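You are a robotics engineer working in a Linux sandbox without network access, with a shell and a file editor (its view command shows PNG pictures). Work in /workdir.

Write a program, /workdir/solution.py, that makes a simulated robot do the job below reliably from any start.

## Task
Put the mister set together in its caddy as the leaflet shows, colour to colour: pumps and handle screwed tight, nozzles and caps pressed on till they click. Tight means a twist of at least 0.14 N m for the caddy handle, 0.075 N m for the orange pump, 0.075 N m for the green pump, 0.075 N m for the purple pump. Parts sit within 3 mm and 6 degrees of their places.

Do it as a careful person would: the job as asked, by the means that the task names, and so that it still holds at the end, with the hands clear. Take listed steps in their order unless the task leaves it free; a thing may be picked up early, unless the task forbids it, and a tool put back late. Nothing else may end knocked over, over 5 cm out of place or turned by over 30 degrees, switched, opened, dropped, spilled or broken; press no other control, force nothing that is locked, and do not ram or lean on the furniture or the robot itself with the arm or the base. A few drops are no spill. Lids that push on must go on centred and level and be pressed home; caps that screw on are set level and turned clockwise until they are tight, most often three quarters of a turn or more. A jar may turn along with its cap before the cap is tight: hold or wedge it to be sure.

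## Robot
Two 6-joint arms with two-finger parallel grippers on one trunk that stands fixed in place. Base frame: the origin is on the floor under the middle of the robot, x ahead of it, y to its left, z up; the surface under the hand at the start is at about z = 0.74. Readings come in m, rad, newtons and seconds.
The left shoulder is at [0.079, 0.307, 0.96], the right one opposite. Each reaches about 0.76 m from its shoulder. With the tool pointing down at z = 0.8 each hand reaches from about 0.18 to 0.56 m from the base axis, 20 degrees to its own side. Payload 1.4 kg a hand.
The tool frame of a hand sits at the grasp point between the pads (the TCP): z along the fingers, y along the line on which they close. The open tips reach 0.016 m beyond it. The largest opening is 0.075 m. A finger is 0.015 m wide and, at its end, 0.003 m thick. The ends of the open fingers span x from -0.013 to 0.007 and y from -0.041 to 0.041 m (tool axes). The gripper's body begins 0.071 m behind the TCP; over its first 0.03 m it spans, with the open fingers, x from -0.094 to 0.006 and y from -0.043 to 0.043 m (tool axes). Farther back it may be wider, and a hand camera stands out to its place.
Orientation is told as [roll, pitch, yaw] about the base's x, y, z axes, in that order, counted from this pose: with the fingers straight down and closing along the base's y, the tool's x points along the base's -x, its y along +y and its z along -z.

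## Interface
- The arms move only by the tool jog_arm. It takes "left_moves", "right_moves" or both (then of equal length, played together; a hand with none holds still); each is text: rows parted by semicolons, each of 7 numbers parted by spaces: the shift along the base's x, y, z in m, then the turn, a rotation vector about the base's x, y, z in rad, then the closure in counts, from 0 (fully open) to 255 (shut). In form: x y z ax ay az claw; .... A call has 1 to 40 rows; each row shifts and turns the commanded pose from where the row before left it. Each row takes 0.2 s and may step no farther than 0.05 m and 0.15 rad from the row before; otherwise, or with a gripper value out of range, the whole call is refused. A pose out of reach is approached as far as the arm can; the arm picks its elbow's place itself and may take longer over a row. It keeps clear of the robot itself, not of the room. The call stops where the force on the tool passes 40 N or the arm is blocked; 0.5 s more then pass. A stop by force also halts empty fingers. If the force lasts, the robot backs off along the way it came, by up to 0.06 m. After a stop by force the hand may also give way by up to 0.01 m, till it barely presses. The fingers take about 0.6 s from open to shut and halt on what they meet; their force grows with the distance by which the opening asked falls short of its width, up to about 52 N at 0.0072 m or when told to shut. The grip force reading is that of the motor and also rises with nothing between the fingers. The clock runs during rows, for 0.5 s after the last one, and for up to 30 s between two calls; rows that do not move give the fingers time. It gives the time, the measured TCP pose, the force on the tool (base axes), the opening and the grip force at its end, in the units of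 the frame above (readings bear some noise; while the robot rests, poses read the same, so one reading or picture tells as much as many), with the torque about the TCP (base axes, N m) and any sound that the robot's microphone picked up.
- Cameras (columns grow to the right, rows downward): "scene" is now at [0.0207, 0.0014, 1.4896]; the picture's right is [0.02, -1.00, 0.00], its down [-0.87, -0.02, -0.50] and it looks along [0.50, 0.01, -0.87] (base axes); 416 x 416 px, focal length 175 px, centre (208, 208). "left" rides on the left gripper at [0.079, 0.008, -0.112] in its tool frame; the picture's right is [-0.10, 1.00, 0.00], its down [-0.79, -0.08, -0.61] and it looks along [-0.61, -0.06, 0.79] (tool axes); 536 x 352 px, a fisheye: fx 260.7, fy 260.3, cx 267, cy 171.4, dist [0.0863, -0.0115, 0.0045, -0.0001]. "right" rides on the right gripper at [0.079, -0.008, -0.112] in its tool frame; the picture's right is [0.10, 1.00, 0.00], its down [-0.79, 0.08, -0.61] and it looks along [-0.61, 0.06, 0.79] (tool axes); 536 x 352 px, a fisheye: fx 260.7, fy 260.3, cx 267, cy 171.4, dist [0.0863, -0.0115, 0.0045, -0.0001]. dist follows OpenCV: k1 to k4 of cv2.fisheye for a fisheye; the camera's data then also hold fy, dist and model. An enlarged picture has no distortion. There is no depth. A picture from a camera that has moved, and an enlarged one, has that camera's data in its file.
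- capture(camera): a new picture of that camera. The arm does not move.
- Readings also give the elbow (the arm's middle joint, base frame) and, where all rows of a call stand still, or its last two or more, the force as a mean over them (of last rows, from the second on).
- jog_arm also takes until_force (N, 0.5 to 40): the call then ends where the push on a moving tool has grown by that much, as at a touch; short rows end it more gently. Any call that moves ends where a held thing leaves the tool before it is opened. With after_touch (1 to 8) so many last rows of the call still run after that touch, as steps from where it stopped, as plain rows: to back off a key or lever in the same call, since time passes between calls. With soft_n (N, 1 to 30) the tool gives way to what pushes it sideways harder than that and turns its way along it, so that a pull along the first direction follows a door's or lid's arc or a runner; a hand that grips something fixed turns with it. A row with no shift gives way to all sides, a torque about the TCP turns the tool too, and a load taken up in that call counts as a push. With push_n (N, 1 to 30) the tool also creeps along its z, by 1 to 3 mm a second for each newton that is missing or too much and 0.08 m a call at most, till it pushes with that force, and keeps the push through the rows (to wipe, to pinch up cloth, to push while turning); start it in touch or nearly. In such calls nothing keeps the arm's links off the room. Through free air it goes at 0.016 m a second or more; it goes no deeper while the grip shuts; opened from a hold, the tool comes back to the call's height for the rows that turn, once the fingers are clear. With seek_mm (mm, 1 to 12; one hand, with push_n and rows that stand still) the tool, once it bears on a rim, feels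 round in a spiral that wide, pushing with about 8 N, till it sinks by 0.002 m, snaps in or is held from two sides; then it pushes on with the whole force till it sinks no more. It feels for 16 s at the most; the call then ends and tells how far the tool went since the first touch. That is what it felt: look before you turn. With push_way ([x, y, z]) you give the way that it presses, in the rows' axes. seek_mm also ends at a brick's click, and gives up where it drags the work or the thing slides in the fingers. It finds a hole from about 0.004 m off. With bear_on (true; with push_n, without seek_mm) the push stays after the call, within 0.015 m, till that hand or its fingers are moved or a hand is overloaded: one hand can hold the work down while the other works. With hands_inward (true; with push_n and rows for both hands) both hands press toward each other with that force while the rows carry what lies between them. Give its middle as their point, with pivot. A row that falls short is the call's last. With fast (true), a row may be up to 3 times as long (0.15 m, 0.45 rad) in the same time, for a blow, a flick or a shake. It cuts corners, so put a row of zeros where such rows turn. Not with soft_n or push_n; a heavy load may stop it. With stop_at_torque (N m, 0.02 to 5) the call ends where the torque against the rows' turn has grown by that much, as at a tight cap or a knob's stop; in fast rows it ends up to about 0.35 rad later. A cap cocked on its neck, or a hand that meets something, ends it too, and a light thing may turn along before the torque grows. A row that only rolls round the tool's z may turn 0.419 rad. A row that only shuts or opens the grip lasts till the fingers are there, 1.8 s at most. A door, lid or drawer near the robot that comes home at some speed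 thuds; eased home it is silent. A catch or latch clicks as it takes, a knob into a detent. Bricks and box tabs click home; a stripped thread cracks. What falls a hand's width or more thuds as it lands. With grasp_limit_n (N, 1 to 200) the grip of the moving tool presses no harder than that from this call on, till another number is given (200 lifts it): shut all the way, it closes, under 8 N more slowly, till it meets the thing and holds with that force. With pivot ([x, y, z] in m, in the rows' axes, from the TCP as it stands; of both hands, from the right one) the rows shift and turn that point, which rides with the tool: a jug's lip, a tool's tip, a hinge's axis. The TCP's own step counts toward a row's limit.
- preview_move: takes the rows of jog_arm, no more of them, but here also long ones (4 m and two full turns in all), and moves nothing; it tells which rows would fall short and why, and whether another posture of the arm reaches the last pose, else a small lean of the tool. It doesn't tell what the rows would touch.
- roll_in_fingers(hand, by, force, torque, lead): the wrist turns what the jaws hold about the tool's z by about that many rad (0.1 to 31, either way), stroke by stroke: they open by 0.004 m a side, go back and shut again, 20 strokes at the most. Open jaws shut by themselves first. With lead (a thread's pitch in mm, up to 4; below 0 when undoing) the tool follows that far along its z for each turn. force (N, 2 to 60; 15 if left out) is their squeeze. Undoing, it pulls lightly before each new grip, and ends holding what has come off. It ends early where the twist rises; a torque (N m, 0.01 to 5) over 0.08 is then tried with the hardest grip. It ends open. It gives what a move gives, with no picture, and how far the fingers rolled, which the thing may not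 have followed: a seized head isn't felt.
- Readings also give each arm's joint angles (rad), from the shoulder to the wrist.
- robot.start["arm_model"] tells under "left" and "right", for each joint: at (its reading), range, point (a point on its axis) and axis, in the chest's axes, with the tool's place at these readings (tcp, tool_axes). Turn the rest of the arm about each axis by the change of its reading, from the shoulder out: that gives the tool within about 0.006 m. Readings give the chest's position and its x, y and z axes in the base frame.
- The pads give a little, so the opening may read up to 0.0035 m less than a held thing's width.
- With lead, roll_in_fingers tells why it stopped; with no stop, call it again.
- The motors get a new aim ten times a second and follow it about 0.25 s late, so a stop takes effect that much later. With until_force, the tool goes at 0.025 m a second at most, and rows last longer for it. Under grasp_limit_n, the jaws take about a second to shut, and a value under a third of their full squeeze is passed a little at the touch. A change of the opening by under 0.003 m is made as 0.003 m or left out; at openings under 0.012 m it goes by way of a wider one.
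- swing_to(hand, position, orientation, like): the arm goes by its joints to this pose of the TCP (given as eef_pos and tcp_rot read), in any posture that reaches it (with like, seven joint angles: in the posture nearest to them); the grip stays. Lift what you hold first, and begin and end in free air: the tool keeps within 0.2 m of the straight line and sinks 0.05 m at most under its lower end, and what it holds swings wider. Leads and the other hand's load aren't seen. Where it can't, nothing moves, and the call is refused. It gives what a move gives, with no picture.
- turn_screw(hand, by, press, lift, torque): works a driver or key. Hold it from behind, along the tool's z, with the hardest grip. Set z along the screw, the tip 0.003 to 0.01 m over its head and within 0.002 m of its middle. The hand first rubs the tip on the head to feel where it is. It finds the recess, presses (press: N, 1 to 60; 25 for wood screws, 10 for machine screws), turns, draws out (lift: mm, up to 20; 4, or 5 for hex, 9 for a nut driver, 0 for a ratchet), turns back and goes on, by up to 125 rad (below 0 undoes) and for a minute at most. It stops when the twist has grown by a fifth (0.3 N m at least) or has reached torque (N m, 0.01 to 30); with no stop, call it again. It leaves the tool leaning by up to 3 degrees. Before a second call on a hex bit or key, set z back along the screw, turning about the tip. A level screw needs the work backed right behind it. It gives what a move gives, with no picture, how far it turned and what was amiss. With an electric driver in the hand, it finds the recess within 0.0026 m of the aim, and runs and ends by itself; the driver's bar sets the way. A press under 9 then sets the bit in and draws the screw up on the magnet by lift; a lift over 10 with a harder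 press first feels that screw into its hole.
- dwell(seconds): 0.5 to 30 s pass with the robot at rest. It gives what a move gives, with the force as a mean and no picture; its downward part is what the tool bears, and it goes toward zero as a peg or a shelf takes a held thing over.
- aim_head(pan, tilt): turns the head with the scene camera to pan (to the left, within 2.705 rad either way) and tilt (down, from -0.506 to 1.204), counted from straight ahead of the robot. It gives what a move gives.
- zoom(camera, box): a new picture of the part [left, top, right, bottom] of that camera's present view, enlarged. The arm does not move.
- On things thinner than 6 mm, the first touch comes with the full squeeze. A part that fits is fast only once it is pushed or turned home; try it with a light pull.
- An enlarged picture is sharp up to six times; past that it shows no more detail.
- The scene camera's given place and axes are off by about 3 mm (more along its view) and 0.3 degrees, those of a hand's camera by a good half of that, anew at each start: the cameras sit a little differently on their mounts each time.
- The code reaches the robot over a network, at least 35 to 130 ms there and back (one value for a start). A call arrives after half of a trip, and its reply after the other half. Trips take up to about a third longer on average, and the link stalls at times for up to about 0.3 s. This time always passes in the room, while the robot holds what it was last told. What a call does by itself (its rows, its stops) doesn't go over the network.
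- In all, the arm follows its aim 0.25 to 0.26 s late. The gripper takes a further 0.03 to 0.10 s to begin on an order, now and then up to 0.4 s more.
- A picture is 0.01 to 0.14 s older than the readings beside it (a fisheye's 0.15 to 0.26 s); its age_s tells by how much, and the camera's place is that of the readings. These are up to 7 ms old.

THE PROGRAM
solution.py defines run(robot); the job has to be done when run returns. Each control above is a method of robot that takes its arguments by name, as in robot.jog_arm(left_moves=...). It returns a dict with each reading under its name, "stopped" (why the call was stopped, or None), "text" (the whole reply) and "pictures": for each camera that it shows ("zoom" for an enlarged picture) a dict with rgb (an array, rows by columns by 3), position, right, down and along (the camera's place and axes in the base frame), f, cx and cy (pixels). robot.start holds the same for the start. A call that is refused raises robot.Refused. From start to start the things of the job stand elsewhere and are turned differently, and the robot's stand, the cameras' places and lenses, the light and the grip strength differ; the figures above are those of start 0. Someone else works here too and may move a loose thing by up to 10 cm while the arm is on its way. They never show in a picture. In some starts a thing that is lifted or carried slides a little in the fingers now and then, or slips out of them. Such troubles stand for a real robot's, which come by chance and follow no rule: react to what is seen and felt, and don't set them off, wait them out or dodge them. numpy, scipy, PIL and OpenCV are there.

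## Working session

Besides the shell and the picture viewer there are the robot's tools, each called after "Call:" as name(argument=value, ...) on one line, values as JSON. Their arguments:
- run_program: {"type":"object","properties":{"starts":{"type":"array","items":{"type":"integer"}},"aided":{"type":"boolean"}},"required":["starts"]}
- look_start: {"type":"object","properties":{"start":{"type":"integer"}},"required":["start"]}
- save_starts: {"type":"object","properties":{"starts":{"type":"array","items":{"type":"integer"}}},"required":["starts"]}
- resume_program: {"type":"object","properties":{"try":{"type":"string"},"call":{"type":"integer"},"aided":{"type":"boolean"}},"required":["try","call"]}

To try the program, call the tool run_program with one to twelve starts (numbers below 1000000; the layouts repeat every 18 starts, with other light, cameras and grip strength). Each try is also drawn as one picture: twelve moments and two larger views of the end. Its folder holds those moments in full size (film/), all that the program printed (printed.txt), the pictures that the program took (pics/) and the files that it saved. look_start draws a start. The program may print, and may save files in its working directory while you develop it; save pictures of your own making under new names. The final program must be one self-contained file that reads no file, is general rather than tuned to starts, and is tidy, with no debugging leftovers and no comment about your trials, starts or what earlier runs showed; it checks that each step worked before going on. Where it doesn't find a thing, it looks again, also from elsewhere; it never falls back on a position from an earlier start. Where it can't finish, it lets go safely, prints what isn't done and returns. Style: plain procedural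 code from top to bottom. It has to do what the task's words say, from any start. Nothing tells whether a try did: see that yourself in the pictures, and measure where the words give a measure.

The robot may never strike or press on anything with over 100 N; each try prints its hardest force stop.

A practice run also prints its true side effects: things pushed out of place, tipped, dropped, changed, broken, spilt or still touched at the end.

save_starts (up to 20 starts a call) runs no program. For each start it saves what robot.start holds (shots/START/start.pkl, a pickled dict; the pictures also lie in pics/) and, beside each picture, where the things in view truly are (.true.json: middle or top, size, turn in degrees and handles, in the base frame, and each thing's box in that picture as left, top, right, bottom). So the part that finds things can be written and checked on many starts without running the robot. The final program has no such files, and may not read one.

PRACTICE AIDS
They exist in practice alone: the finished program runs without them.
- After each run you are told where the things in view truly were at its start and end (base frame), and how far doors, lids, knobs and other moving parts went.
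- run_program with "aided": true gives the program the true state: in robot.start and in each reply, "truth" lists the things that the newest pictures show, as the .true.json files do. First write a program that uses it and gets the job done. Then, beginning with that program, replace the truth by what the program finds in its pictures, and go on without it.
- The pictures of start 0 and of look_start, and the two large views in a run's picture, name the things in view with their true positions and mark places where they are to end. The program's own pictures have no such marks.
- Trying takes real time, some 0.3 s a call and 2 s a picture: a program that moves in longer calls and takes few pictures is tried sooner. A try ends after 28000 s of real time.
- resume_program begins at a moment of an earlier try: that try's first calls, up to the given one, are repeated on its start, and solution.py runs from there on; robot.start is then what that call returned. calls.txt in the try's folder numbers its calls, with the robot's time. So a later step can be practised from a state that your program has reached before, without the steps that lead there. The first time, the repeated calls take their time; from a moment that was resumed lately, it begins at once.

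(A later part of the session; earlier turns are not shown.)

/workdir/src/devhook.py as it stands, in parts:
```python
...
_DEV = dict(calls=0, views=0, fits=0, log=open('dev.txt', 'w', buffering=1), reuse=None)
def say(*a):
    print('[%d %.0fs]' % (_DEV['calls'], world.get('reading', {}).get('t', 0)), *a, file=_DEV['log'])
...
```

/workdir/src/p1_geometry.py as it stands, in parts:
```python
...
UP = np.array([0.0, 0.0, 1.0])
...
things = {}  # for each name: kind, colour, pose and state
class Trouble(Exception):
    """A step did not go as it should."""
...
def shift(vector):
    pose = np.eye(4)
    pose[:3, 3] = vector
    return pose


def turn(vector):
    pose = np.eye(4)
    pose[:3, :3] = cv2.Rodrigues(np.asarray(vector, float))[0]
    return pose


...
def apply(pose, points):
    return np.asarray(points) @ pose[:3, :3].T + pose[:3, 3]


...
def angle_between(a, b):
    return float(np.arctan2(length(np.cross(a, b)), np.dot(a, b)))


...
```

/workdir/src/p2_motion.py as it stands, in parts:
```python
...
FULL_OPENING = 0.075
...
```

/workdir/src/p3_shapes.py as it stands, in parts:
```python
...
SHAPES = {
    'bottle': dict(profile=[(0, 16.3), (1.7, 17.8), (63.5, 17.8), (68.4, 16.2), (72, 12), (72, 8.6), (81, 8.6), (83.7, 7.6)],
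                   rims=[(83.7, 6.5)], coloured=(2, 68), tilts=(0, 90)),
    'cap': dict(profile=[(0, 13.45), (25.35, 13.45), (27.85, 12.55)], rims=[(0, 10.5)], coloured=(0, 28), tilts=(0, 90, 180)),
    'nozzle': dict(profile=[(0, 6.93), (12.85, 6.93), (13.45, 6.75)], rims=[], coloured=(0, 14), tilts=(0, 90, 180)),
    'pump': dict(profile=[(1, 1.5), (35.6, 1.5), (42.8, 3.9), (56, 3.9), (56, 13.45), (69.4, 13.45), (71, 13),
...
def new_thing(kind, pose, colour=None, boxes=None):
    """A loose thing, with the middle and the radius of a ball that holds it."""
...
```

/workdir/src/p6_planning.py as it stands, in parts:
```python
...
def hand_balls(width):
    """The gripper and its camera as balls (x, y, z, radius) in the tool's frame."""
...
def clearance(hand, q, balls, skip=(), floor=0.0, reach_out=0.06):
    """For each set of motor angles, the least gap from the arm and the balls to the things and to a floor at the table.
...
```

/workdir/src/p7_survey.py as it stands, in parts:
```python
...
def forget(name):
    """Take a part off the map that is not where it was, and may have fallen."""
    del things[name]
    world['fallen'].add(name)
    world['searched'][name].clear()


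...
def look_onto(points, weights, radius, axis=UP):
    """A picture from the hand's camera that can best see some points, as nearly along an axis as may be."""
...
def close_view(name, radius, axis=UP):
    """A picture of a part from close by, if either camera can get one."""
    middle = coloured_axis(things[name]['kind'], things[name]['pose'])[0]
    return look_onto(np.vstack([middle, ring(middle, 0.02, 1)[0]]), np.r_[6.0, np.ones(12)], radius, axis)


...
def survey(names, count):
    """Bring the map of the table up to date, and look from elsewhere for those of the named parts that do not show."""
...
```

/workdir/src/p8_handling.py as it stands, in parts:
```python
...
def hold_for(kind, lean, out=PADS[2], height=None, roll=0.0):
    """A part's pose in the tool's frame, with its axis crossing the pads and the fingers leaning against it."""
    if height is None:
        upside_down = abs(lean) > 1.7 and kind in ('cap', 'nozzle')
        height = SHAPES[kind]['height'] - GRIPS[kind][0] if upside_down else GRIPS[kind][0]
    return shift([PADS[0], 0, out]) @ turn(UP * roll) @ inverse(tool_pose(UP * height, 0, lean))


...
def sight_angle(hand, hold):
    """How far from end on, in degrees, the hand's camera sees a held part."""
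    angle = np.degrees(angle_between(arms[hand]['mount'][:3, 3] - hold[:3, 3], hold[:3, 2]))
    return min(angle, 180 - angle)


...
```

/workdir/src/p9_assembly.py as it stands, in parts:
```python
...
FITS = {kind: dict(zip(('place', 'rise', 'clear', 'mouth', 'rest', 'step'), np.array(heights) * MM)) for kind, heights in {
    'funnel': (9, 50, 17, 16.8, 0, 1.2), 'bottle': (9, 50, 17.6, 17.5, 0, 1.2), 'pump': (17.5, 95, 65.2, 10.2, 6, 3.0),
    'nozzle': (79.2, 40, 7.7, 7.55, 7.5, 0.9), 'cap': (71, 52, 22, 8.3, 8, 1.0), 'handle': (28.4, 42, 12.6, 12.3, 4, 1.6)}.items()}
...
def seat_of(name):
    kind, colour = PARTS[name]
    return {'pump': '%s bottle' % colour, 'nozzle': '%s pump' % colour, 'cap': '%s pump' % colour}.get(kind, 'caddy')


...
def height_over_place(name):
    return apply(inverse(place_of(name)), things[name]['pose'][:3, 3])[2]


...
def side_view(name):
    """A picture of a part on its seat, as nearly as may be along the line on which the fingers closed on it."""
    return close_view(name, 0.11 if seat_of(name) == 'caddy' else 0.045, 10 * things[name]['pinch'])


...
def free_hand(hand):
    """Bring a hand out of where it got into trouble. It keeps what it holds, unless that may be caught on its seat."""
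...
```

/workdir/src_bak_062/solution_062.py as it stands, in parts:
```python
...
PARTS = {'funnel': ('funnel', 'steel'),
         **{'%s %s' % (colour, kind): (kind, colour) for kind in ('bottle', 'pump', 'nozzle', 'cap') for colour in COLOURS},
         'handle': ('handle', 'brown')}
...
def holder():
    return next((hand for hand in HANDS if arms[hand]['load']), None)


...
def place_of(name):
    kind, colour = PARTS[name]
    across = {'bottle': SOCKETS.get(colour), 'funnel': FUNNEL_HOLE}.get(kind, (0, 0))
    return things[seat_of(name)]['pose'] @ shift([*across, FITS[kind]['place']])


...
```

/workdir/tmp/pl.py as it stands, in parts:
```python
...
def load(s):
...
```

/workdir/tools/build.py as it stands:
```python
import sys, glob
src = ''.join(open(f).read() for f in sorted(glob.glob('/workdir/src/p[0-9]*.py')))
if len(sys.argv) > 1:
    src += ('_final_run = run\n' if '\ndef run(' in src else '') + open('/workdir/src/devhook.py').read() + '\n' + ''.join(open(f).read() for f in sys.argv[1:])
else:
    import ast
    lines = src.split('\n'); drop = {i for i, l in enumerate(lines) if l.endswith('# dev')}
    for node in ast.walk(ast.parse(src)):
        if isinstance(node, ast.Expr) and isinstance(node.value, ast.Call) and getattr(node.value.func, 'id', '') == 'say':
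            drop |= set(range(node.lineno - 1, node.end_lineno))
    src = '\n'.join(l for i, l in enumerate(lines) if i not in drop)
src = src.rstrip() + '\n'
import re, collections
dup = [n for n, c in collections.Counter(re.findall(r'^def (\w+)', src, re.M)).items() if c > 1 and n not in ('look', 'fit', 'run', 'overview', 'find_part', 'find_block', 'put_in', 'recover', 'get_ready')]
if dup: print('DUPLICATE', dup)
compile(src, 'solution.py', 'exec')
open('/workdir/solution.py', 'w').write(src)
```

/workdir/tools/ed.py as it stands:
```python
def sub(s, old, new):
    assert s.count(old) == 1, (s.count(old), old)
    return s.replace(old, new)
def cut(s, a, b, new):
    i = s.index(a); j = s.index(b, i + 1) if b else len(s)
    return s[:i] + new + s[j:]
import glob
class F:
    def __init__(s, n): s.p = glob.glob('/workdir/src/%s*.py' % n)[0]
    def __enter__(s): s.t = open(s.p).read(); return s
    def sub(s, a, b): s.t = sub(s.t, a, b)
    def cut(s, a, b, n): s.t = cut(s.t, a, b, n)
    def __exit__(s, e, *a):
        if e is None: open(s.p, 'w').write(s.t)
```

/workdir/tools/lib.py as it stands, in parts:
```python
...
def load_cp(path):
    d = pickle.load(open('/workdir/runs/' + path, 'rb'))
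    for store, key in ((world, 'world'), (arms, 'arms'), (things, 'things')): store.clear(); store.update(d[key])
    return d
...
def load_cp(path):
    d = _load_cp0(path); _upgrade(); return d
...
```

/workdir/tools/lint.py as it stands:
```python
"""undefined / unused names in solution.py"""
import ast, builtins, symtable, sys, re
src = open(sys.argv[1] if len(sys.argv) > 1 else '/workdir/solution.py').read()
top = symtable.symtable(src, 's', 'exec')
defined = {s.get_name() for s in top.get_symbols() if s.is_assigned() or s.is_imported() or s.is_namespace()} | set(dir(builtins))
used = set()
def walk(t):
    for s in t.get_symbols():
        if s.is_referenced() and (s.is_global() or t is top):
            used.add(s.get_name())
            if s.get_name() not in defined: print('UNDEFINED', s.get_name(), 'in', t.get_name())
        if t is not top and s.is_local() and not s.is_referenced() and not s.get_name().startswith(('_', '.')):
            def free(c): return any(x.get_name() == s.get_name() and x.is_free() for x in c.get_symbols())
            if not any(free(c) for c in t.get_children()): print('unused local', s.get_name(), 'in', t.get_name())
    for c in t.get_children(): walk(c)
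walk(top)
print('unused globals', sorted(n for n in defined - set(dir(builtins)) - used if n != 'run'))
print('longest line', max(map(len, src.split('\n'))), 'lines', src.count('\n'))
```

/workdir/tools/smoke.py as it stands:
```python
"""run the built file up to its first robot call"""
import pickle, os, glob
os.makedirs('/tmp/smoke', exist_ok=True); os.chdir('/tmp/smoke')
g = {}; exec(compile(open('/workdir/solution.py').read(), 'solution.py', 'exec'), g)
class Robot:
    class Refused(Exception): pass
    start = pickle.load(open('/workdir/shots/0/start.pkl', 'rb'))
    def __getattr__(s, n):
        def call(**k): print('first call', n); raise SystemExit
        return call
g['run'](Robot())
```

View /workdir/tmp/a218.png

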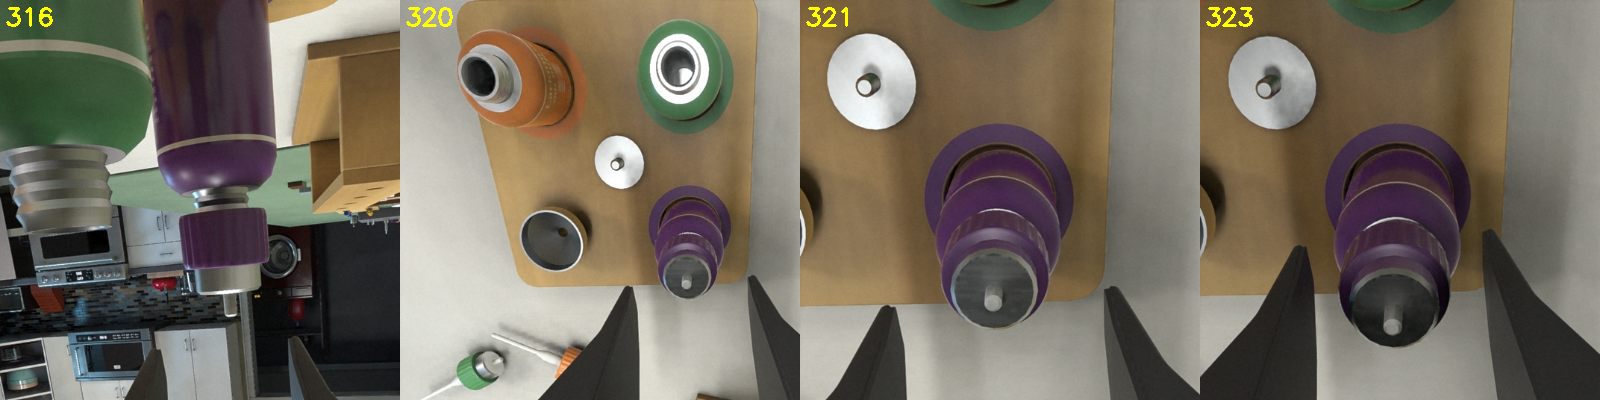

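View /workdir/tmp/b218.png

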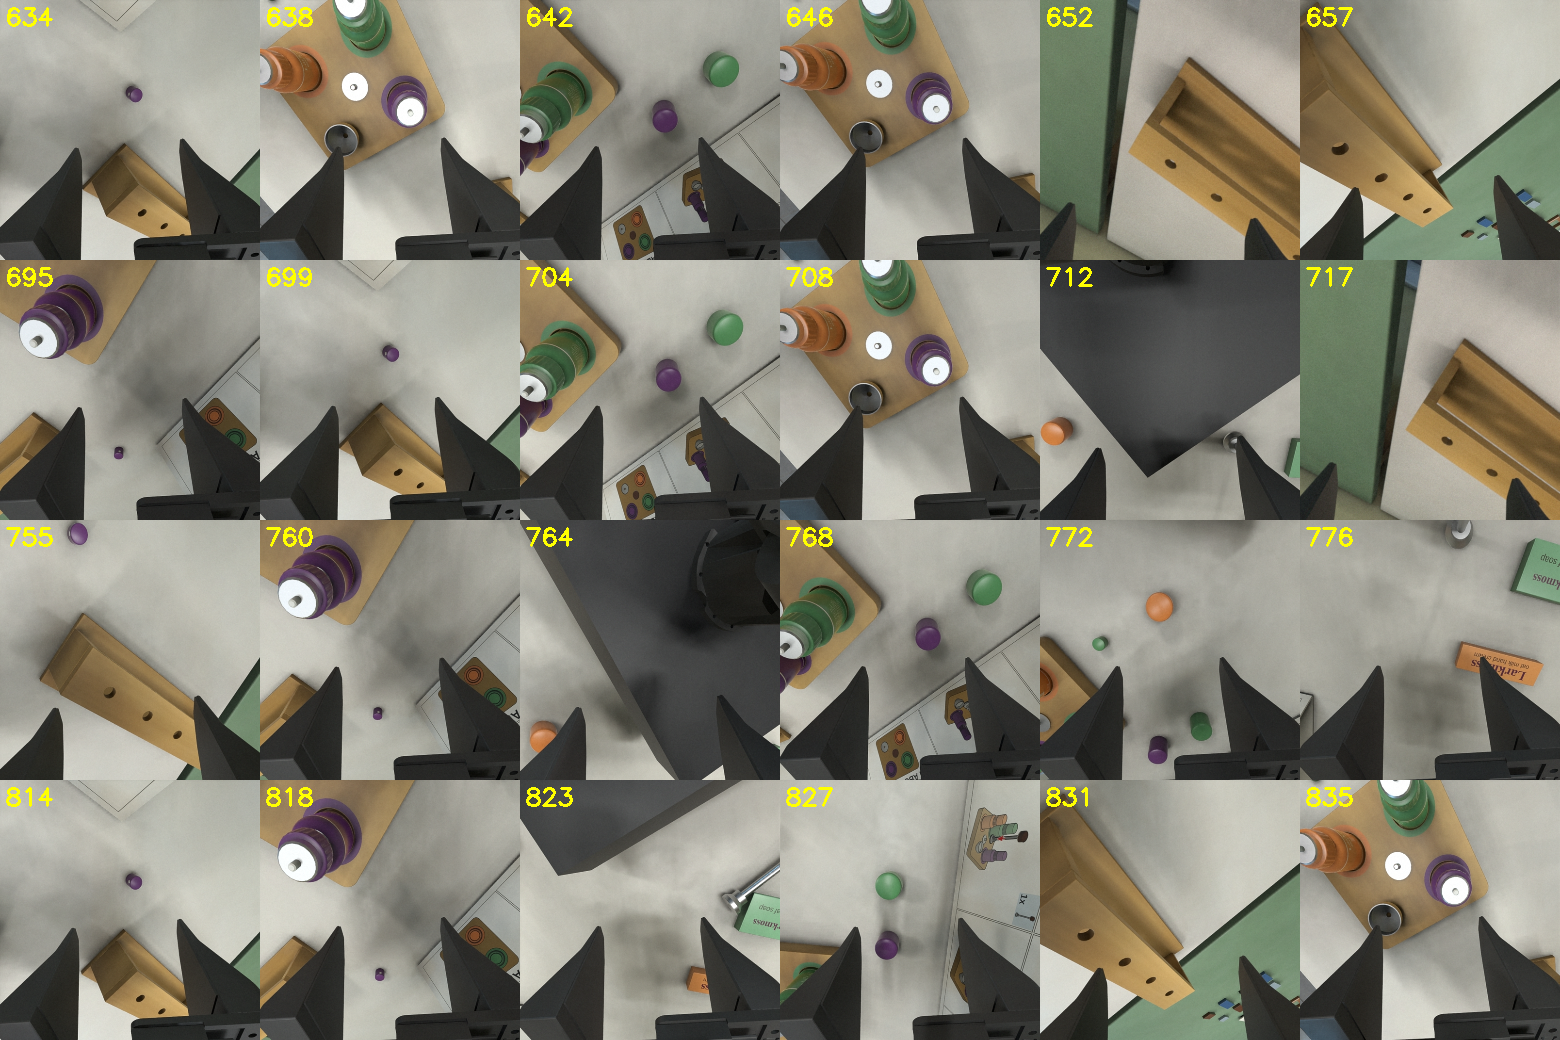

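```bash
cd /workdir && cat > tmp/near.py <<'EOF'
import sys; sys.path.insert(0, '/workdir/tools')
from lib import *
load_cp('058_start213/cp_end.pkl')
d='/workdir/runs/062_start218/pics/'
handle=new_thing('handle', shift([0.091,0.492,0.74]))
balls=hand_balls(0.075)
for n in (316,321,323,387,403,532):
    j=json.load(open(d+'%03d_zoom.json'%n)); p=np.array(j['position'])
    at=np.array([0.468,0.244,0.84]) if n<330 else np.array([0.41,0.296,0.84]) if n<500 else np.array([0.356,0.237,0.84])
    print(n, 'angle from end on %.0f'%np.degrees(angle_between(p-at,UP)), p.round(3))
for p in sorted(glob.glob(d+'*_zoom.json')):
    j=json.load(open(p))
    if j['position'][2]<1.4 and np.hypot(j['position'][0]-0.091,j['position'][1]-0.492)<0.22: print(p[-13:-10], np.round(j['position'],3), np.round(j['along'],2))
for lean in range(-20,61,10): print(lean, round(sight_angle('left', hold_for('pump', np.radians(lean)))), round(sight_angle('left', hold_for('handle', np.radians(lean)))), end=' | ')
print()
for run in ('057_start200','053_start182','052_start164','050_start146'):
    for cp in sorted(glob.glob('/workdir/runs/%s/cp_*.pkl'%run)):
        t=pickle.load(open(cp,'rb'))['things'].get('handle')
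        if 'ready' in cp or 'purple_cap' in cp: print(run, cp.split('/')[-1], t and (t['pose'][:3,3].round(3), t.get('out of sight'), t.get('score')))
EOF
OMP_NUM_THREADS=1 python3 tmp/near.py; python3 - <<'EOF'
import cv2, numpy as np
d='/workdir/runs/062_start218/pics/'
ims=[cv2.putText(cv2.resize(cv2.imread(d+'%03d_zoom.png'%n),(380,380)),str(n),(5,25),0,.8,(0,255,255),2) for n in (123,127,712,776)]
cv2.imwrite('/workdir/tmp/a218.png',np.hstack(ims))
EOF
```

```text
316 angle from end on 88 [0.38 0.4  0.84]
321 angle from end on 20 [0.42 0.29 1.01]
323 angle from end on 26 [0.42 0.29 0.97]
387 angle from end on 63 [0.32 0.2  0.91]
403 angle from end on 64 [0.31 0.2  0.91]
532 angle from end on 43 [0.28 0.17 0.95]
040 [0.26 0.42 0.95] [ 0.45 -0.8  -0.39]
123 [0.26 0.41 1.09] [ 0.32 -0.26 -0.91]
208 [0.19 0.3  0.9 ] [ 0.87  0.34 -0.36]
214 [0.21 0.31 0.89] [ 0.87  0.33 -0.37]
238 [0.23 0.41 0.94] [ 0.63  0.4  -0.66]
245 [0.24 0.42 0.93] [ 0.63  0.41 -0.66]
499 [0.28 0.47 0.94] [ 0.06  0.02 -1.  ]
505 [0.3  0.43 0.95] [ 0.02  0.09 -1.  ]
712 [0.1  0.38 1.06] [ 0.24  0.33 -0.91]
772 [0.24 0.37 0.97] [ 0.4   0.09 -0.91]
776 [0.14 0.54 0.97] [ 0.17  0.38 -0.91]
823 [0.11 0.46 0.97] [ 0.19  0.37 -0.91]
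881 [0.15 0.64 0.98] [ 0.32  0.25 -0.91]
886 [0.03 0.43 0.97] [-0.04  0.42 -0.91]
937 [0.07 0.52 0.97] [ 0.07  0.41 -0.91]
941 [0.1  0.37 1.05] [ 0.28  0.3  -0.91]
950 [0.18 0.66 0.96] [ 0.26  0.57 -0.78]
954 [0.16 0.61 0.98] [ 0.17  0.38 -0.91]
-20 10 7 | -10 17 13 | 0 24 18 | 10 31 23 | 20 38 28 | 30 45 34 | 40 53 39 | 50 61 45 | 60 69 50 | 
057_start200 cp_purple_cap_763.pkl None
057_start200 cp_ready.pkl None
053_start182 cp_purple_cap_776.pkl None
053_start182 cp_ready.pkl None
050_start146 cp_purple_cap_753.pkl None
050_start146 cp_ready.pkl None
```

View /workdir/tmp/a218.png

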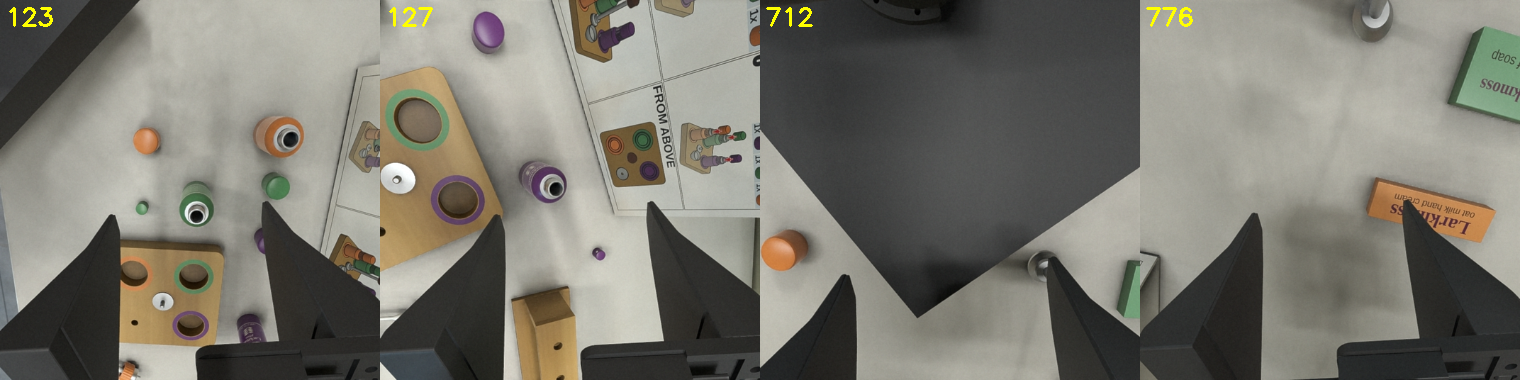

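```bash
cd /workdir && echo "--- fits just before 'not on its seat' in earlier runs"; for f in $(grep -l "not on its seat" runs/04[3-9]*/printed.txt runs/05*/printed.txt 2>/dev/null); do echo $f $(grep -c "not on its seat" $f); done | head -20
python3 - <<'EOF'
import glob,re,collections,numpy as np
sh=collections.defaultdict(list)
for f in glob.glob('/workdir/runs/05[378]_start*/dev.txt'):
    rows=[re.search(r'fit v(\d+) \w (\S+) (\d\.\d\d)',l) for l in open(f)]
    rows=[(int(m[1]),m[2],float(m[3])) for m in rows if m]
    by=collections.defaultdict(list)
    for v,k,s in rows: by[v].append((k,s))
    for v,l in by.items():
        if l[0][0] in('bottle','bottle+pump','bottle+pump+nozzle','caddy') and len(l)>1 and l[1][0] in('pump','nozzle','cap','handle'):
            sh[l[1][0]].append(max(s for k,s in l[1:]))
for k,v in sh.items(): print(k,len(v),np.percentile(v,[0,0.5,2,10,50]).round(2))
EOF
python3 - <<'EOF'
import sys; sys.path.insert(0, '/workdir/tools')
from ed import F
with F('p6') as f:
    f.sub('''def viewpoints(hand, point, distances, margin):
    """Motor angles from which a hand's camera sees a point, and where the camera then is."""''',
          '''def viewpoints(hand, point, distances, margin, floor=0.0):
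    """Motor angles from which a hand's camera sees a point from over a floor, and where the camera then is."""''')
    f.sub('''clearance(hand, options, hand_balls(FULL_OPENING)) > margin''', '''clearance(hand, options, hand_balls(FULL_OPENING), (), floor) > margin''')
with F('p7') as f:
    f.sub('''def look_onto(points, weights, radius, axis=UP):''', '''def look_onto(points, weights, radius, axis=UP, floor=0.0):''')
    f.sub('''viewpoints(hand, middle, (0.22, 0.3, 0.38), 0.03)''', '''viewpoints(hand, middle, (0.22, 0.3, 0.38), 0.03, floor)''')
    f.sub('''    """Look for a part with the hands' cameras, at the likeliest points first, and less so where it has been sought before."""
''', '''    """Look for a part with the hands' cameras, at the likeliest points first, and less so where it has been sought before.

    The tall handle may stand in any hidden place till it has been found, so till then the hands stay above its top.
    """
''')
    f.sub('''        view = look_onto(points[near], weights[near], 0.13)
''', '''        view = look_onto(points[near], weights[near], 0.13, floor=0.0 if 'handle' in things else SHAPES['handle']['height'] - 0.015)
''')
with F('p9') as f:
    f.sub('''def shows_on_seat(view, name, heights):
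    """Fit a part that has been left on its seat at one of some heights to a picture. Tells whether it shows there."""''',
          '''def shows_on_seat(view, name, heights, needed=0.5):
    """Fit a part that has been left on its seat at one of some heights to a picture. Tells whether it shows there."""''')
    f.sub('''    if share > 0.5:
        things[name]['pose'] = pose
    return share > 0.5
''', '''    if share > needed:
        things[name]['pose'] = pose
    return share > needed
''')
    f.sub('''def side_view(name):
    """A picture of a part on its seat, as nearly as may be along the line on which the fingers closed on it."""
    return close_view(name, 0.11 if seat_of(name) == 'caddy' else 0.045, 10 * things[name]['pinch'])
''', '''def side_view(name, yaw=0.0):
    """A picture of a part on its seat, as nearly as may be at an angle to the line on which the fingers closed on it."""
    return close_view(name, 0.11 if seat_of(name) == 'caddy' else 0.045, 10 * apply(turn(UP * yaw), things[name]['pinch']))


def is_on_seat(name):
    """Whether a part that did not show on its seat shows there plainly from one of two other sides."""
    heights = [height_over_place(name), FITS[things[name]['kind']]['mouth']]
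    return any(shows_on_seat(side_view(name, yaw), name, heights, 0.65) for yaw in (-np.pi / 4, np.pi / 4))
''')
    f.sub('''        forget(name)
        raise Trouble('the %s is not on its seat' % name)
''', '''        things[name]['doubted'] = True
        raise Trouble('the %s does not show on its seat' % name)
''')
    f.sub('''        free_hand(hand)
    survey([], 0)
''', '''        free_hand(hand)
    survey([], 0)
    for name in [name for name, thing in things.items() if thing.pop('doubted', False)]:
        if not is_on_seat(name):
            forget(name)
            survey([], 0)
''')
EOF
```

```text
--- fits just before 'not on its seat' in earlier runs
runs/043_start60/printed.txt 2
runs/043_start64/printed.txt 1
runs/044_start85/printed.txt 1
runs/044_start88/printed.txt 1
runs/051_start164/printed.txt 1
runs/051_start167/printed.txt 1
pump 877 [0.65 0.71 0.75 0.81 0.91]
nozzle 184 [0.46 0.57 0.61 0.74 0.9 ]
cap 108 [0.64 0.76 0.88 0.92 0.96]
handle 295 [0.75 0.76 0.79 0.86 0.95]
```

```bash
cd /workdir && python3 - <<'EOF'
import sys; sys.path.insert(0, '/workdir/tools')
from ed import F
with F('p9') as f:
    f.sub('''    heights = [height_over_place(name), FITS[things[name]['kind']]['mouth']]
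''', '''    heights = np.linspace(0, FITS[things[name]['kind']]['mouth'], 3)
''')
EOF
cat > exp/doubt.py <<'EOF'
_shows0, _seen = shows_on_seat, {}
_FAIL = {'purple pump': (3,), 'green pump': (5,), 'orange cap': (1, 2), 'green nozzle': (1, 2), 'handle': (5,), 'orange bottle': (1, 2)}
def shows_on_seat(view, name, heights, needed=0.5):
    if needed == 0.5:
        _seen[name] = _seen.get(name, 0) + 1
        if _seen[name] in _FAIL.get(name, ()):
            say('INJECT', name, _seen[name]); return False
    return _shows0(view, name, heights, needed)
_on0 = is_on_seat
def is_on_seat(name):
    out = _on0(name); say('IS_ON_SEAT', name, out, 'h %.1f' % (height_over_place(name) * 1000)); return out
_put1, _tested = put_in, set()
def put_in(name):
    if name not in _tested and name in ('orange pump', 'purple nozzle', 'orange nozzle', 'green cap', 'handle') and not holder():
        _tested.add(name)
        real = things.get(name)
        if real: things['clutter x'] = real
        things[name] = dict(new_thing(PARTS[name][0], place_of(name), PARTS[name][1]), state='started', pinch=np.array([0, 1.0, 0]))
        say('EMPTY TEST', name)
        try: is_on_seat(name)
        finally:
            things.pop('clutter x', None); things.pop(name)
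            if real: things[name] = real
    _put1(name)
def experiment(robot):
    _DEV['max troubles'] = 14
    _final_run(robot)
EOF
python3 tools/build.py exp/log.py exp/doubt.py && python3 tools/lint.py | grep -v "unused local"; OMP_NUM_THREADS=1 python3 tools/smoke.py | tail -2
```

```text
DUPLICATE ['take_reading', 'shows_on_seat', 'is_on_seat', 'screw']
unused globals ['restore']
longest line 235 lines 2695
first call jog_arm
```

Call:
run_program(starts=[218,237], aided=true)

```text
start 218: the program ran to its end; ended at 2679 s after 1657 calls; force stops 0; side effects: none; picture: runs/063_start218/film.png
truly, at the start (base frame, m): bamboo caddy middle [0.412, 0.24, 0.76], turned -41.0 degrees; orange bottle middle [0.327, 0.467, 0.782], turned -143.0 degrees; green bottle middle [0.332, 0.36, 0.782], turned 36.0 degrees; purple bottle middle [0.532, 0.301, 0.782], turned -102.0 degrees; refill funnel middle [0.691, 0.051, 0.813], turned -147.0 degrees; caddy handle middle [0.091, 0.492, 0.812], turned -148.0 degrees; orange pump middle [0.467, 0.093, 0.753], turned -159.0 degrees; orange nozzle middle [0.503, -0.054, 0.747], turned -170.0 degrees; orange cap middle [0.247, 0.357, 0.754], turned -112.0 degrees; green pump middle [0.433, 0.022, 0.753], turned -105.0 degrees; green nozzle middle [0.302, 0.299, 0.747], turned 65.0 degrees; green cap middle [0.377, 0.44, 0.754], turned -42.0 degrees; purple pump middle [0.627, -0.007, 0.753], turned 34.0 degrees; purple nozzle middle [0.662, 0.251, 0.747], turned -109.0 degrees; purple cap middle [0.43, 0.395, 0.754], turned 92.0 degrees; mister leaflet middle [0.552, 0.514, 0.873], turned -39.0 degrees
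truly, at the end (base frame, m): bamboo caddy middle [0.411, 0.24, 0.76], turned -42.0 degrees; orange bottle middle [0.356, 0.237, 0.791], turned 164.0 degrees; green bottle middle [0.408, 0.296, 0.791], turned -60.0 degrees; purple bottle middle [0.466, 0.244, 0.791], turned -174.0 degrees; refill funnel middle [0.414, 0.186, 0.77], turned -138.0 degrees; caddy handle middle [0.091, 0.492, 0.812], turned -148.0 degrees; orange pump middle [0.356, 0.237, 0.81], turned 164.0 degrees; orange nozzle middle [0.356, 0.237, 0.852], turned -164.0 degrees; orange cap middle [0.356, 0.237, 0.852], turned 177.0 degrees; green pump middle [0.408, 0.296, 0.81], turned 83.0 degrees; green nozzle middle [0.408, 0.296, 0.852], turned 66.0 degrees; green cap middle [0.408, 0.296, 0.852], turned -101.0 degrees; purple nozzle middle [0.466, 0.244, 0.852], turned -133.0 degrees; purple cap middle [0.466, 0.244, 0.852], turned 14.0 degrees; soap box middle [0.021, 0.566, 0.748], turned -39.0 degrees; pink mailer right inner wall middle [-0.071, 0.644, 0.741], turned to 0.0 degrees (shut 90.0, open 0.0)
truly, parts that move: pink mailer right inner wall turns from 90 (shut) to 0 (open) degrees: 0 at the start, 0 to 0 on the way, 0 at the end
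Trouble: the orange bottle does not show on its seat
Trouble: the purple pump does not show on its seat
Trouble: the green pump does not show on its seat
Trouble: the purple pump does not show on its seat
Trouble: the green nozzle does not show on its seat
Trouble: the orange cap does not show on its seat
Trouble: neither hand can get the handle to its place
Trouble: neither hand can get the handle to its place
Trouble: neither hand can get the handle to its place
Trouble: neither hand can get the handle to its place
Trouble: neither hand can get the handle to its place
Trouble: neither hand can get the handle to its place
Trouble: neither hand can get the handle to its place
Not done: handle

start 237: the program ran to its end; ended at 2301 s after 1355 calls; force stops 0; side effects: none; picture: runs/063_start237/film.png
truly, at the start (base frame, m): bamboo caddy middle [0.487, 0.127, 0.76], turned 5.0 degrees; orange bottle middle [0.364, 0.498, 0.782], turned 76.0 degrees; green bottle middle [0.328, 0.414, 0.782], turned -35.0 degrees; purple bottle middle [0.349, 0.238, 0.782], turned -6.0 degrees; refill funnel middle [0.516, -0.18, 0.813], turned -178.0 degrees; caddy handle middle [0.44, 0.383, 0.812], turned -163.0 degrees; orange pump middle [0.395, -0.269, 0.753], turned 145.0 degrees; orange nozzle middle [0.636, -0.159, 0.747], turned 1.0 degrees; orange cap middle [0.386, 0.326, 0.754], turned -66.0 degrees; green pump middle [0.591, -0.096, 0.752], turned -112.0 degrees; green nozzle middle [0.433, -0.026, 0.747], turned -72.0 degrees; green cap middle [0.601, 0.278, 0.754], turned 10.0 degrees; purple pump middle [0.467, -0.205, 0.761], turned 74.0 degrees; purple nozzle middle [0.367, -0.157, 0.747], turned -180.0 degrees; purple cap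 middle [0.338, 0.1, 0.754], turned 32.0 degrees; soap box middle [0.415, 0.635, 0.748], turned -84.0 degrees
truly, at the end (base frame, m): bamboo caddy middle [0.517, 0.174, 0.76], turned 9.0 degrees; orange bottle middle [0.485, 0.128, 0.791], turned 26.0 degrees; green bottle middle [0.472, 0.206, 0.791], turned -57.0 degrees; purple bottle middle [0.548, 0.219, 0.791], turned 118.0 degrees; refill funnel middle [0.56, 0.141, 0.77], turned -149.0 degrees; caddy handle middle [0.517, 0.174, 0.841], turned 178.0 degrees; orange pump middle [0.485, 0.128, 0.81], turned -140.0 degrees; orange nozzle middle [0.485, 0.128, 0.852], turned -9.0 degrees; orange cap middle [0.485, 0.128, 0.852], turned -37.0 degrees; green pump middle [0.472, 0.206, 0.81], turned -161.0 degrees; green nozzle middle [0.472, 0.206, 0.852], turned -49.0 degrees; green cap middle [0.472, 0.206, 0.852], turned 1.0 degrees; purple pump middle [0.548, 0.219, 0.81], turned -91.0 degrees; purple nozzle middle [0.548, 0.219, 0.852], turned -128.0 degrees; purple cap middle [0.548, 0.219, 0.852], turned 65.0 degrees
Trouble: the left camera does not find the caddy
Trouble: the orange bottle does not show on its seat
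Trouble: the purple pump does not show on its seat
Trouble: the green pump does not show on its seat
Trouble: the green nozzle does not show on its seat
Trouble: the orange cap does not show on its seat
Trouble: the handle does not show on its seat
The mister set is together.
```

```bash
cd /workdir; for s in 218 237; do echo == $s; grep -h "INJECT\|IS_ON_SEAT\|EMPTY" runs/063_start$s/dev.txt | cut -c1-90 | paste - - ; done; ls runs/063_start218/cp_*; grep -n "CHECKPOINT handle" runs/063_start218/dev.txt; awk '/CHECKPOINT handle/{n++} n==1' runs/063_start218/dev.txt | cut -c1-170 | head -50
```

```text
== 218
[244 412s] INJECT orange bottle 1	[249 427s] INJECT orange bottle 2
[272 448s] IS_ON_SEAT orange bottle True h -0.2	[356 588s] INJECT purple pump 3
[379 609s] IS_ON_SEAT purple pump True h 6.6	[452 751s] INJECT green pump 5
[475 770s] IS_ON_SEAT green pump True h 2.6	[475 770s] EMPTY TEST orange pump
[485 799s] IS_ON_SEAT orange pump False h 0.4	[654 1105s] IS_ON_SEAT purple pump True h 6.6
[1111 1808s] EMPTY TEST purple nozzle	[1120 1834s] IS_ON_SEAT purple nozzle False h 0.0
[1216 1980s] INJECT green nozzle 1	[1220 1986s] INJECT green nozzle 2
[1243 2005s] IS_ON_SEAT green nozzle True h 0.6	[1243 2005s] EMPTY TEST orange nozzle
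[1253 2034s] IS_ON_SEAT orange nozzle False h 0.3	[1395 2238s] EMPTY TEST green cap
[1403 2251s] IS_ON_SEAT green cap False h 0.3	[1475 2356s] INJECT orange cap 1
[1480 2370s] INJECT orange cap 2	[1503 2392s] IS_ON_SEAT orange cap True h 1.0
[1543 2434s] EMPTY TEST handle	[1551 2450s] IS_ON_SEAT handle False h -0.0
== 237
[260 451s] INJECT orange bottle 1	[265 465s] INJECT orange bottle 2
[281 484s] IS_ON_SEAT orange bottle True h -0.1	[378 655s] INJECT purple pump 3
[394 672s] IS_ON_SEAT purple pump True h 7.1	[485 860s] INJECT green pump 5
[501 879s] IS_ON_SEAT green pump True h 2.8	[501 879s] EMPTY TEST orange pump
[510 899s] IS_ON_SEAT orange pump False h 0.7	[780 1419s] EMPTY TEST purple nozzle
[788 1433s] IS_ON_SEAT purple nozzle False h -0.6	[866 1542s] INJECT green nozzle 1
[871 1556s] INJECT green nozzle 2	[891 1581s] IS_ON_SEAT green nozzle True h 0.2
[891 1581s] EMPTY TEST orange nozzle	[901 1608s] IS_ON_SEAT orange nozzle False h 0.2
[1032 1791s] EMPTY TEST green cap	[1040 1801s] IS_ON_SEAT green cap False h -0.7
[1112 1896s] INJECT orange cap 1	[1117 1910s] INJECT orange cap 2
[1133 1930s] IS_ON_SEAT orange cap True h 0.9	[1167 1979s] EMPTY TEST handle
[1175 1992s] IS_ON_SEAT handle False h 0.0	[1253 2131s] INJECT handle 5
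[1269 2147s] IS_ON_SEAT handle True h 2.2	
runs/063_start218/cp_end.pkl
runs/063_start218/cp_funnel_108.pkl
runs/063_start218/cp_green_bottle_192.pkl
runs/063_start218/cp_green_cap_1403.pkl
runs/063_start218/cp_green_nozzle_1179.pkl
runs/063_start218/cp_green_nozzle_1297.pkl
runs/063_start218/cp_green_pump_379.pkl
runs/063_start218/cp_green_pump_654.pkl
runs/063_start218/cp_handle_1551.pkl
runs/063_start218/cp_handle_1567.pkl
runs/063_start218/cp_handle_1582.pkl
runs/063_start218/cp_handle_1597.pkl
runs/063_start218/cp_handle_1612.pkl
runs/063_start218/cp_handle_1627.pkl
runs/063_start218/cp_handle_1642.pkl
runs/063_start218/cp_orange_bottle_216.pkl
runs/063_start218/cp_orange_bottle_272.pkl
runs/063_start218/cp_orange_cap_1440.pkl
runs/063_start218/cp_orange_cap_1503.pkl
runs/063_start218/cp_orange_nozzle_1253.pkl
runs/063_start218/cp_orange_pump_485.pkl
runs/063_start218/cp_purple_bottle_152.pkl
runs/063_start218/cp_purple_cap_1357.pkl
runs/063_start218/cp_purple_nozzle_1120.pkl
runs/063_start218/cp_purple_pump_316.pkl
runs/063_start218/cp_purple_pump_624.pkl
runs/063_start218/cp_purple_pump_784.pkl
runs/063_start218/cp_ready.pkl
1209:[1551 2450s] CHECKPOINT handle_1551 call 1551
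1218:[1567 2485s] CHECKPOINT handle_1567 call 1567
1227:[1582 2485s] CHECKPOINT handle_1582 call 1582
1236:[1597 2485s] CHECKPOINT handle_1597 call 1597
1245:[1612 2485s] CHECKPOINT handle_1612 call 1612
1254:[1627 2485s] CHECKPOINT handle_1627 call 1627
1263:[1642 2485s] CHECKPOINT handle_1642 call 1642
[1551 2450s] CHECKPOINT handle_1551 call 1551
[1551 2450s] TROUBLE neither hand can get the handle to its place ['attempt', 'put_in', 'put_in', 'put_in', 'pick', 'grasp', 'hover_at', 'plan_pick']
[1567 2485s]   fit v213 s caddy 0.95 n111 [-0.4 -0.1  0. ] [-0.  0.  0.]
[1567 2485s]   block caddy 0.95
[1567 2485s]   fit v213 s rack 0.95 n135 [0. 0. 0.] [ 0.  0. -0.]
[1567 2485s]   block rack 0.95
[1567 2485s]   fit v213 s leaflet 0.91 n164 [ 0. -0. -0.] [-0.  0.  0.]
[1567 2485s]   block leaflet 0.91
[1567 2485s]   fit v213 s handle 0.19 n36 [ 8.3  5.6 -0.1] [-0. -0.  0.]
```

```bash
cd /workdir && cat > tmp/h.py <<'EOF'
import sys; sys.path.insert(0, '/workdir/tools')
from lib import *
import re
for cp in sorted(glob.glob('/workdir/runs/063_start218/cp_*.pkl'), key=lambda p: int((re.findall(r'_(\d+)\.pkl', p) or ['0' if 'ready' in p else '9999'])[0])):
    t=pickle.load(open(cp,'rb'))['things'].get('handle')
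    print(cp.split('/')[-1], t and (t['pose'][:3,3].round(3), t['pose'][:3,2].round(2), t.get('out of sight'), t.get('seen closely'), round(t.get('score',0),2), t['state']))
EOF
python3 tmp/h.py | uniq -f1; grep -n "handle" runs/063_start218/dev.txt | cut -c1-150 | head -24
```

```text
cp_ready.pkl (array([0.46, 0.26, 0.74]), array([-0.,  0.,  1.]), True, True, np.float32(0.78), 'loose')
12:[17 8s]    try v1 handle 0.36
31:[17 8s]    try v1 handle 0.36
69:[100 161s]    try v20 handle 0.36
70:[108 177s]    try v22 handle 0.78
71:[108 177s]   found handle 0.78 [454.55 263.87 742.44] [-0.  0.  1.]
78:[108 177s]   fence handle now 0 later 0
121:[152 234s]   fit v28 s handle 0.71 n35 [ 2.6  8.  -0.2] [-0. -0.  0.]
272:[268 437s]   fit v47 s handle 0.26 n35 [ 3.3 11.6 -0.1] [-0. -0.  0.]
319:[316 499s]   fit v54 s handle 0.23 n35 [ 3.2 11.6 -0.1] [-0. -0.  0.]
392:[375 598s]   fit v65 s handle 0.13 n31 [-4.1 -1.3  0. ] [0. 0. 0.]
459:[471 760s]   fit v79 s handle 0.13 n31 [-4.1 -1.3  0. ] [0. 0. 0.]
603:[650 1094s]   fit v106 s handle 0.16 n31 [-4.5 -1.4  0. ] [-0. -0.  0.]
764:[1111 1808s]   fit v131 s handle 0.12 n32 [-0.8  2.7 -0. ] [-0. -0.  0.]
864:[1239 1995s]   fit v156 s handle 0.16 n32 [-0.5  2.5 -0. ] [-0. -0.  0.]
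1039:[1357 2175s]   fit v180 s handle 0.19 n32 [-0.7  3.  -0. ] [-0. -0.  0.]
1159:[1499 2381s]   fit v205 s handle 0.19 n36 [ 8.5  5.9 -0.1] [-0. -0.  0.]
1196:[1543 2434s]   fit v210 s handle 0.17 n36 [ 8.2  5.4 -0.1] [-0. -0. -0.]
1197:[1543 2434s] EMPTY TEST handle
1199:[1547 2444s]   fit v211 l handle 0.34 n71 [ 0.2  0.2 -2.9] [-1.6  1.2 -0. ]
1200:[1547 2444s]   fit v211 l handle 0.31 n70 [ 0.1  0.7 -5.4] [ 0.6  0.6 -0. ]
1201:[1547 2444s]   fit v211 l handle 0.20 n76 [-0.3 -0.4  5.1] [ 0.2 -2.1 -0. ]
1202:[1547 2444s]   inspect handle off [ 0.21  0.25 -2.86] tilt 2.0 share 0.34
1204:[1551 2450s]   fit v212 l handle 0.28 n70 [ 0.2  0.2 -3. ] [-0.4  1.2  0. ]
1205:[1551 2450s]   fit v212 l handle 0.18 n74 [ 0.2  0.1 -0.5] [ 0.4 -1.2  0. ]
```

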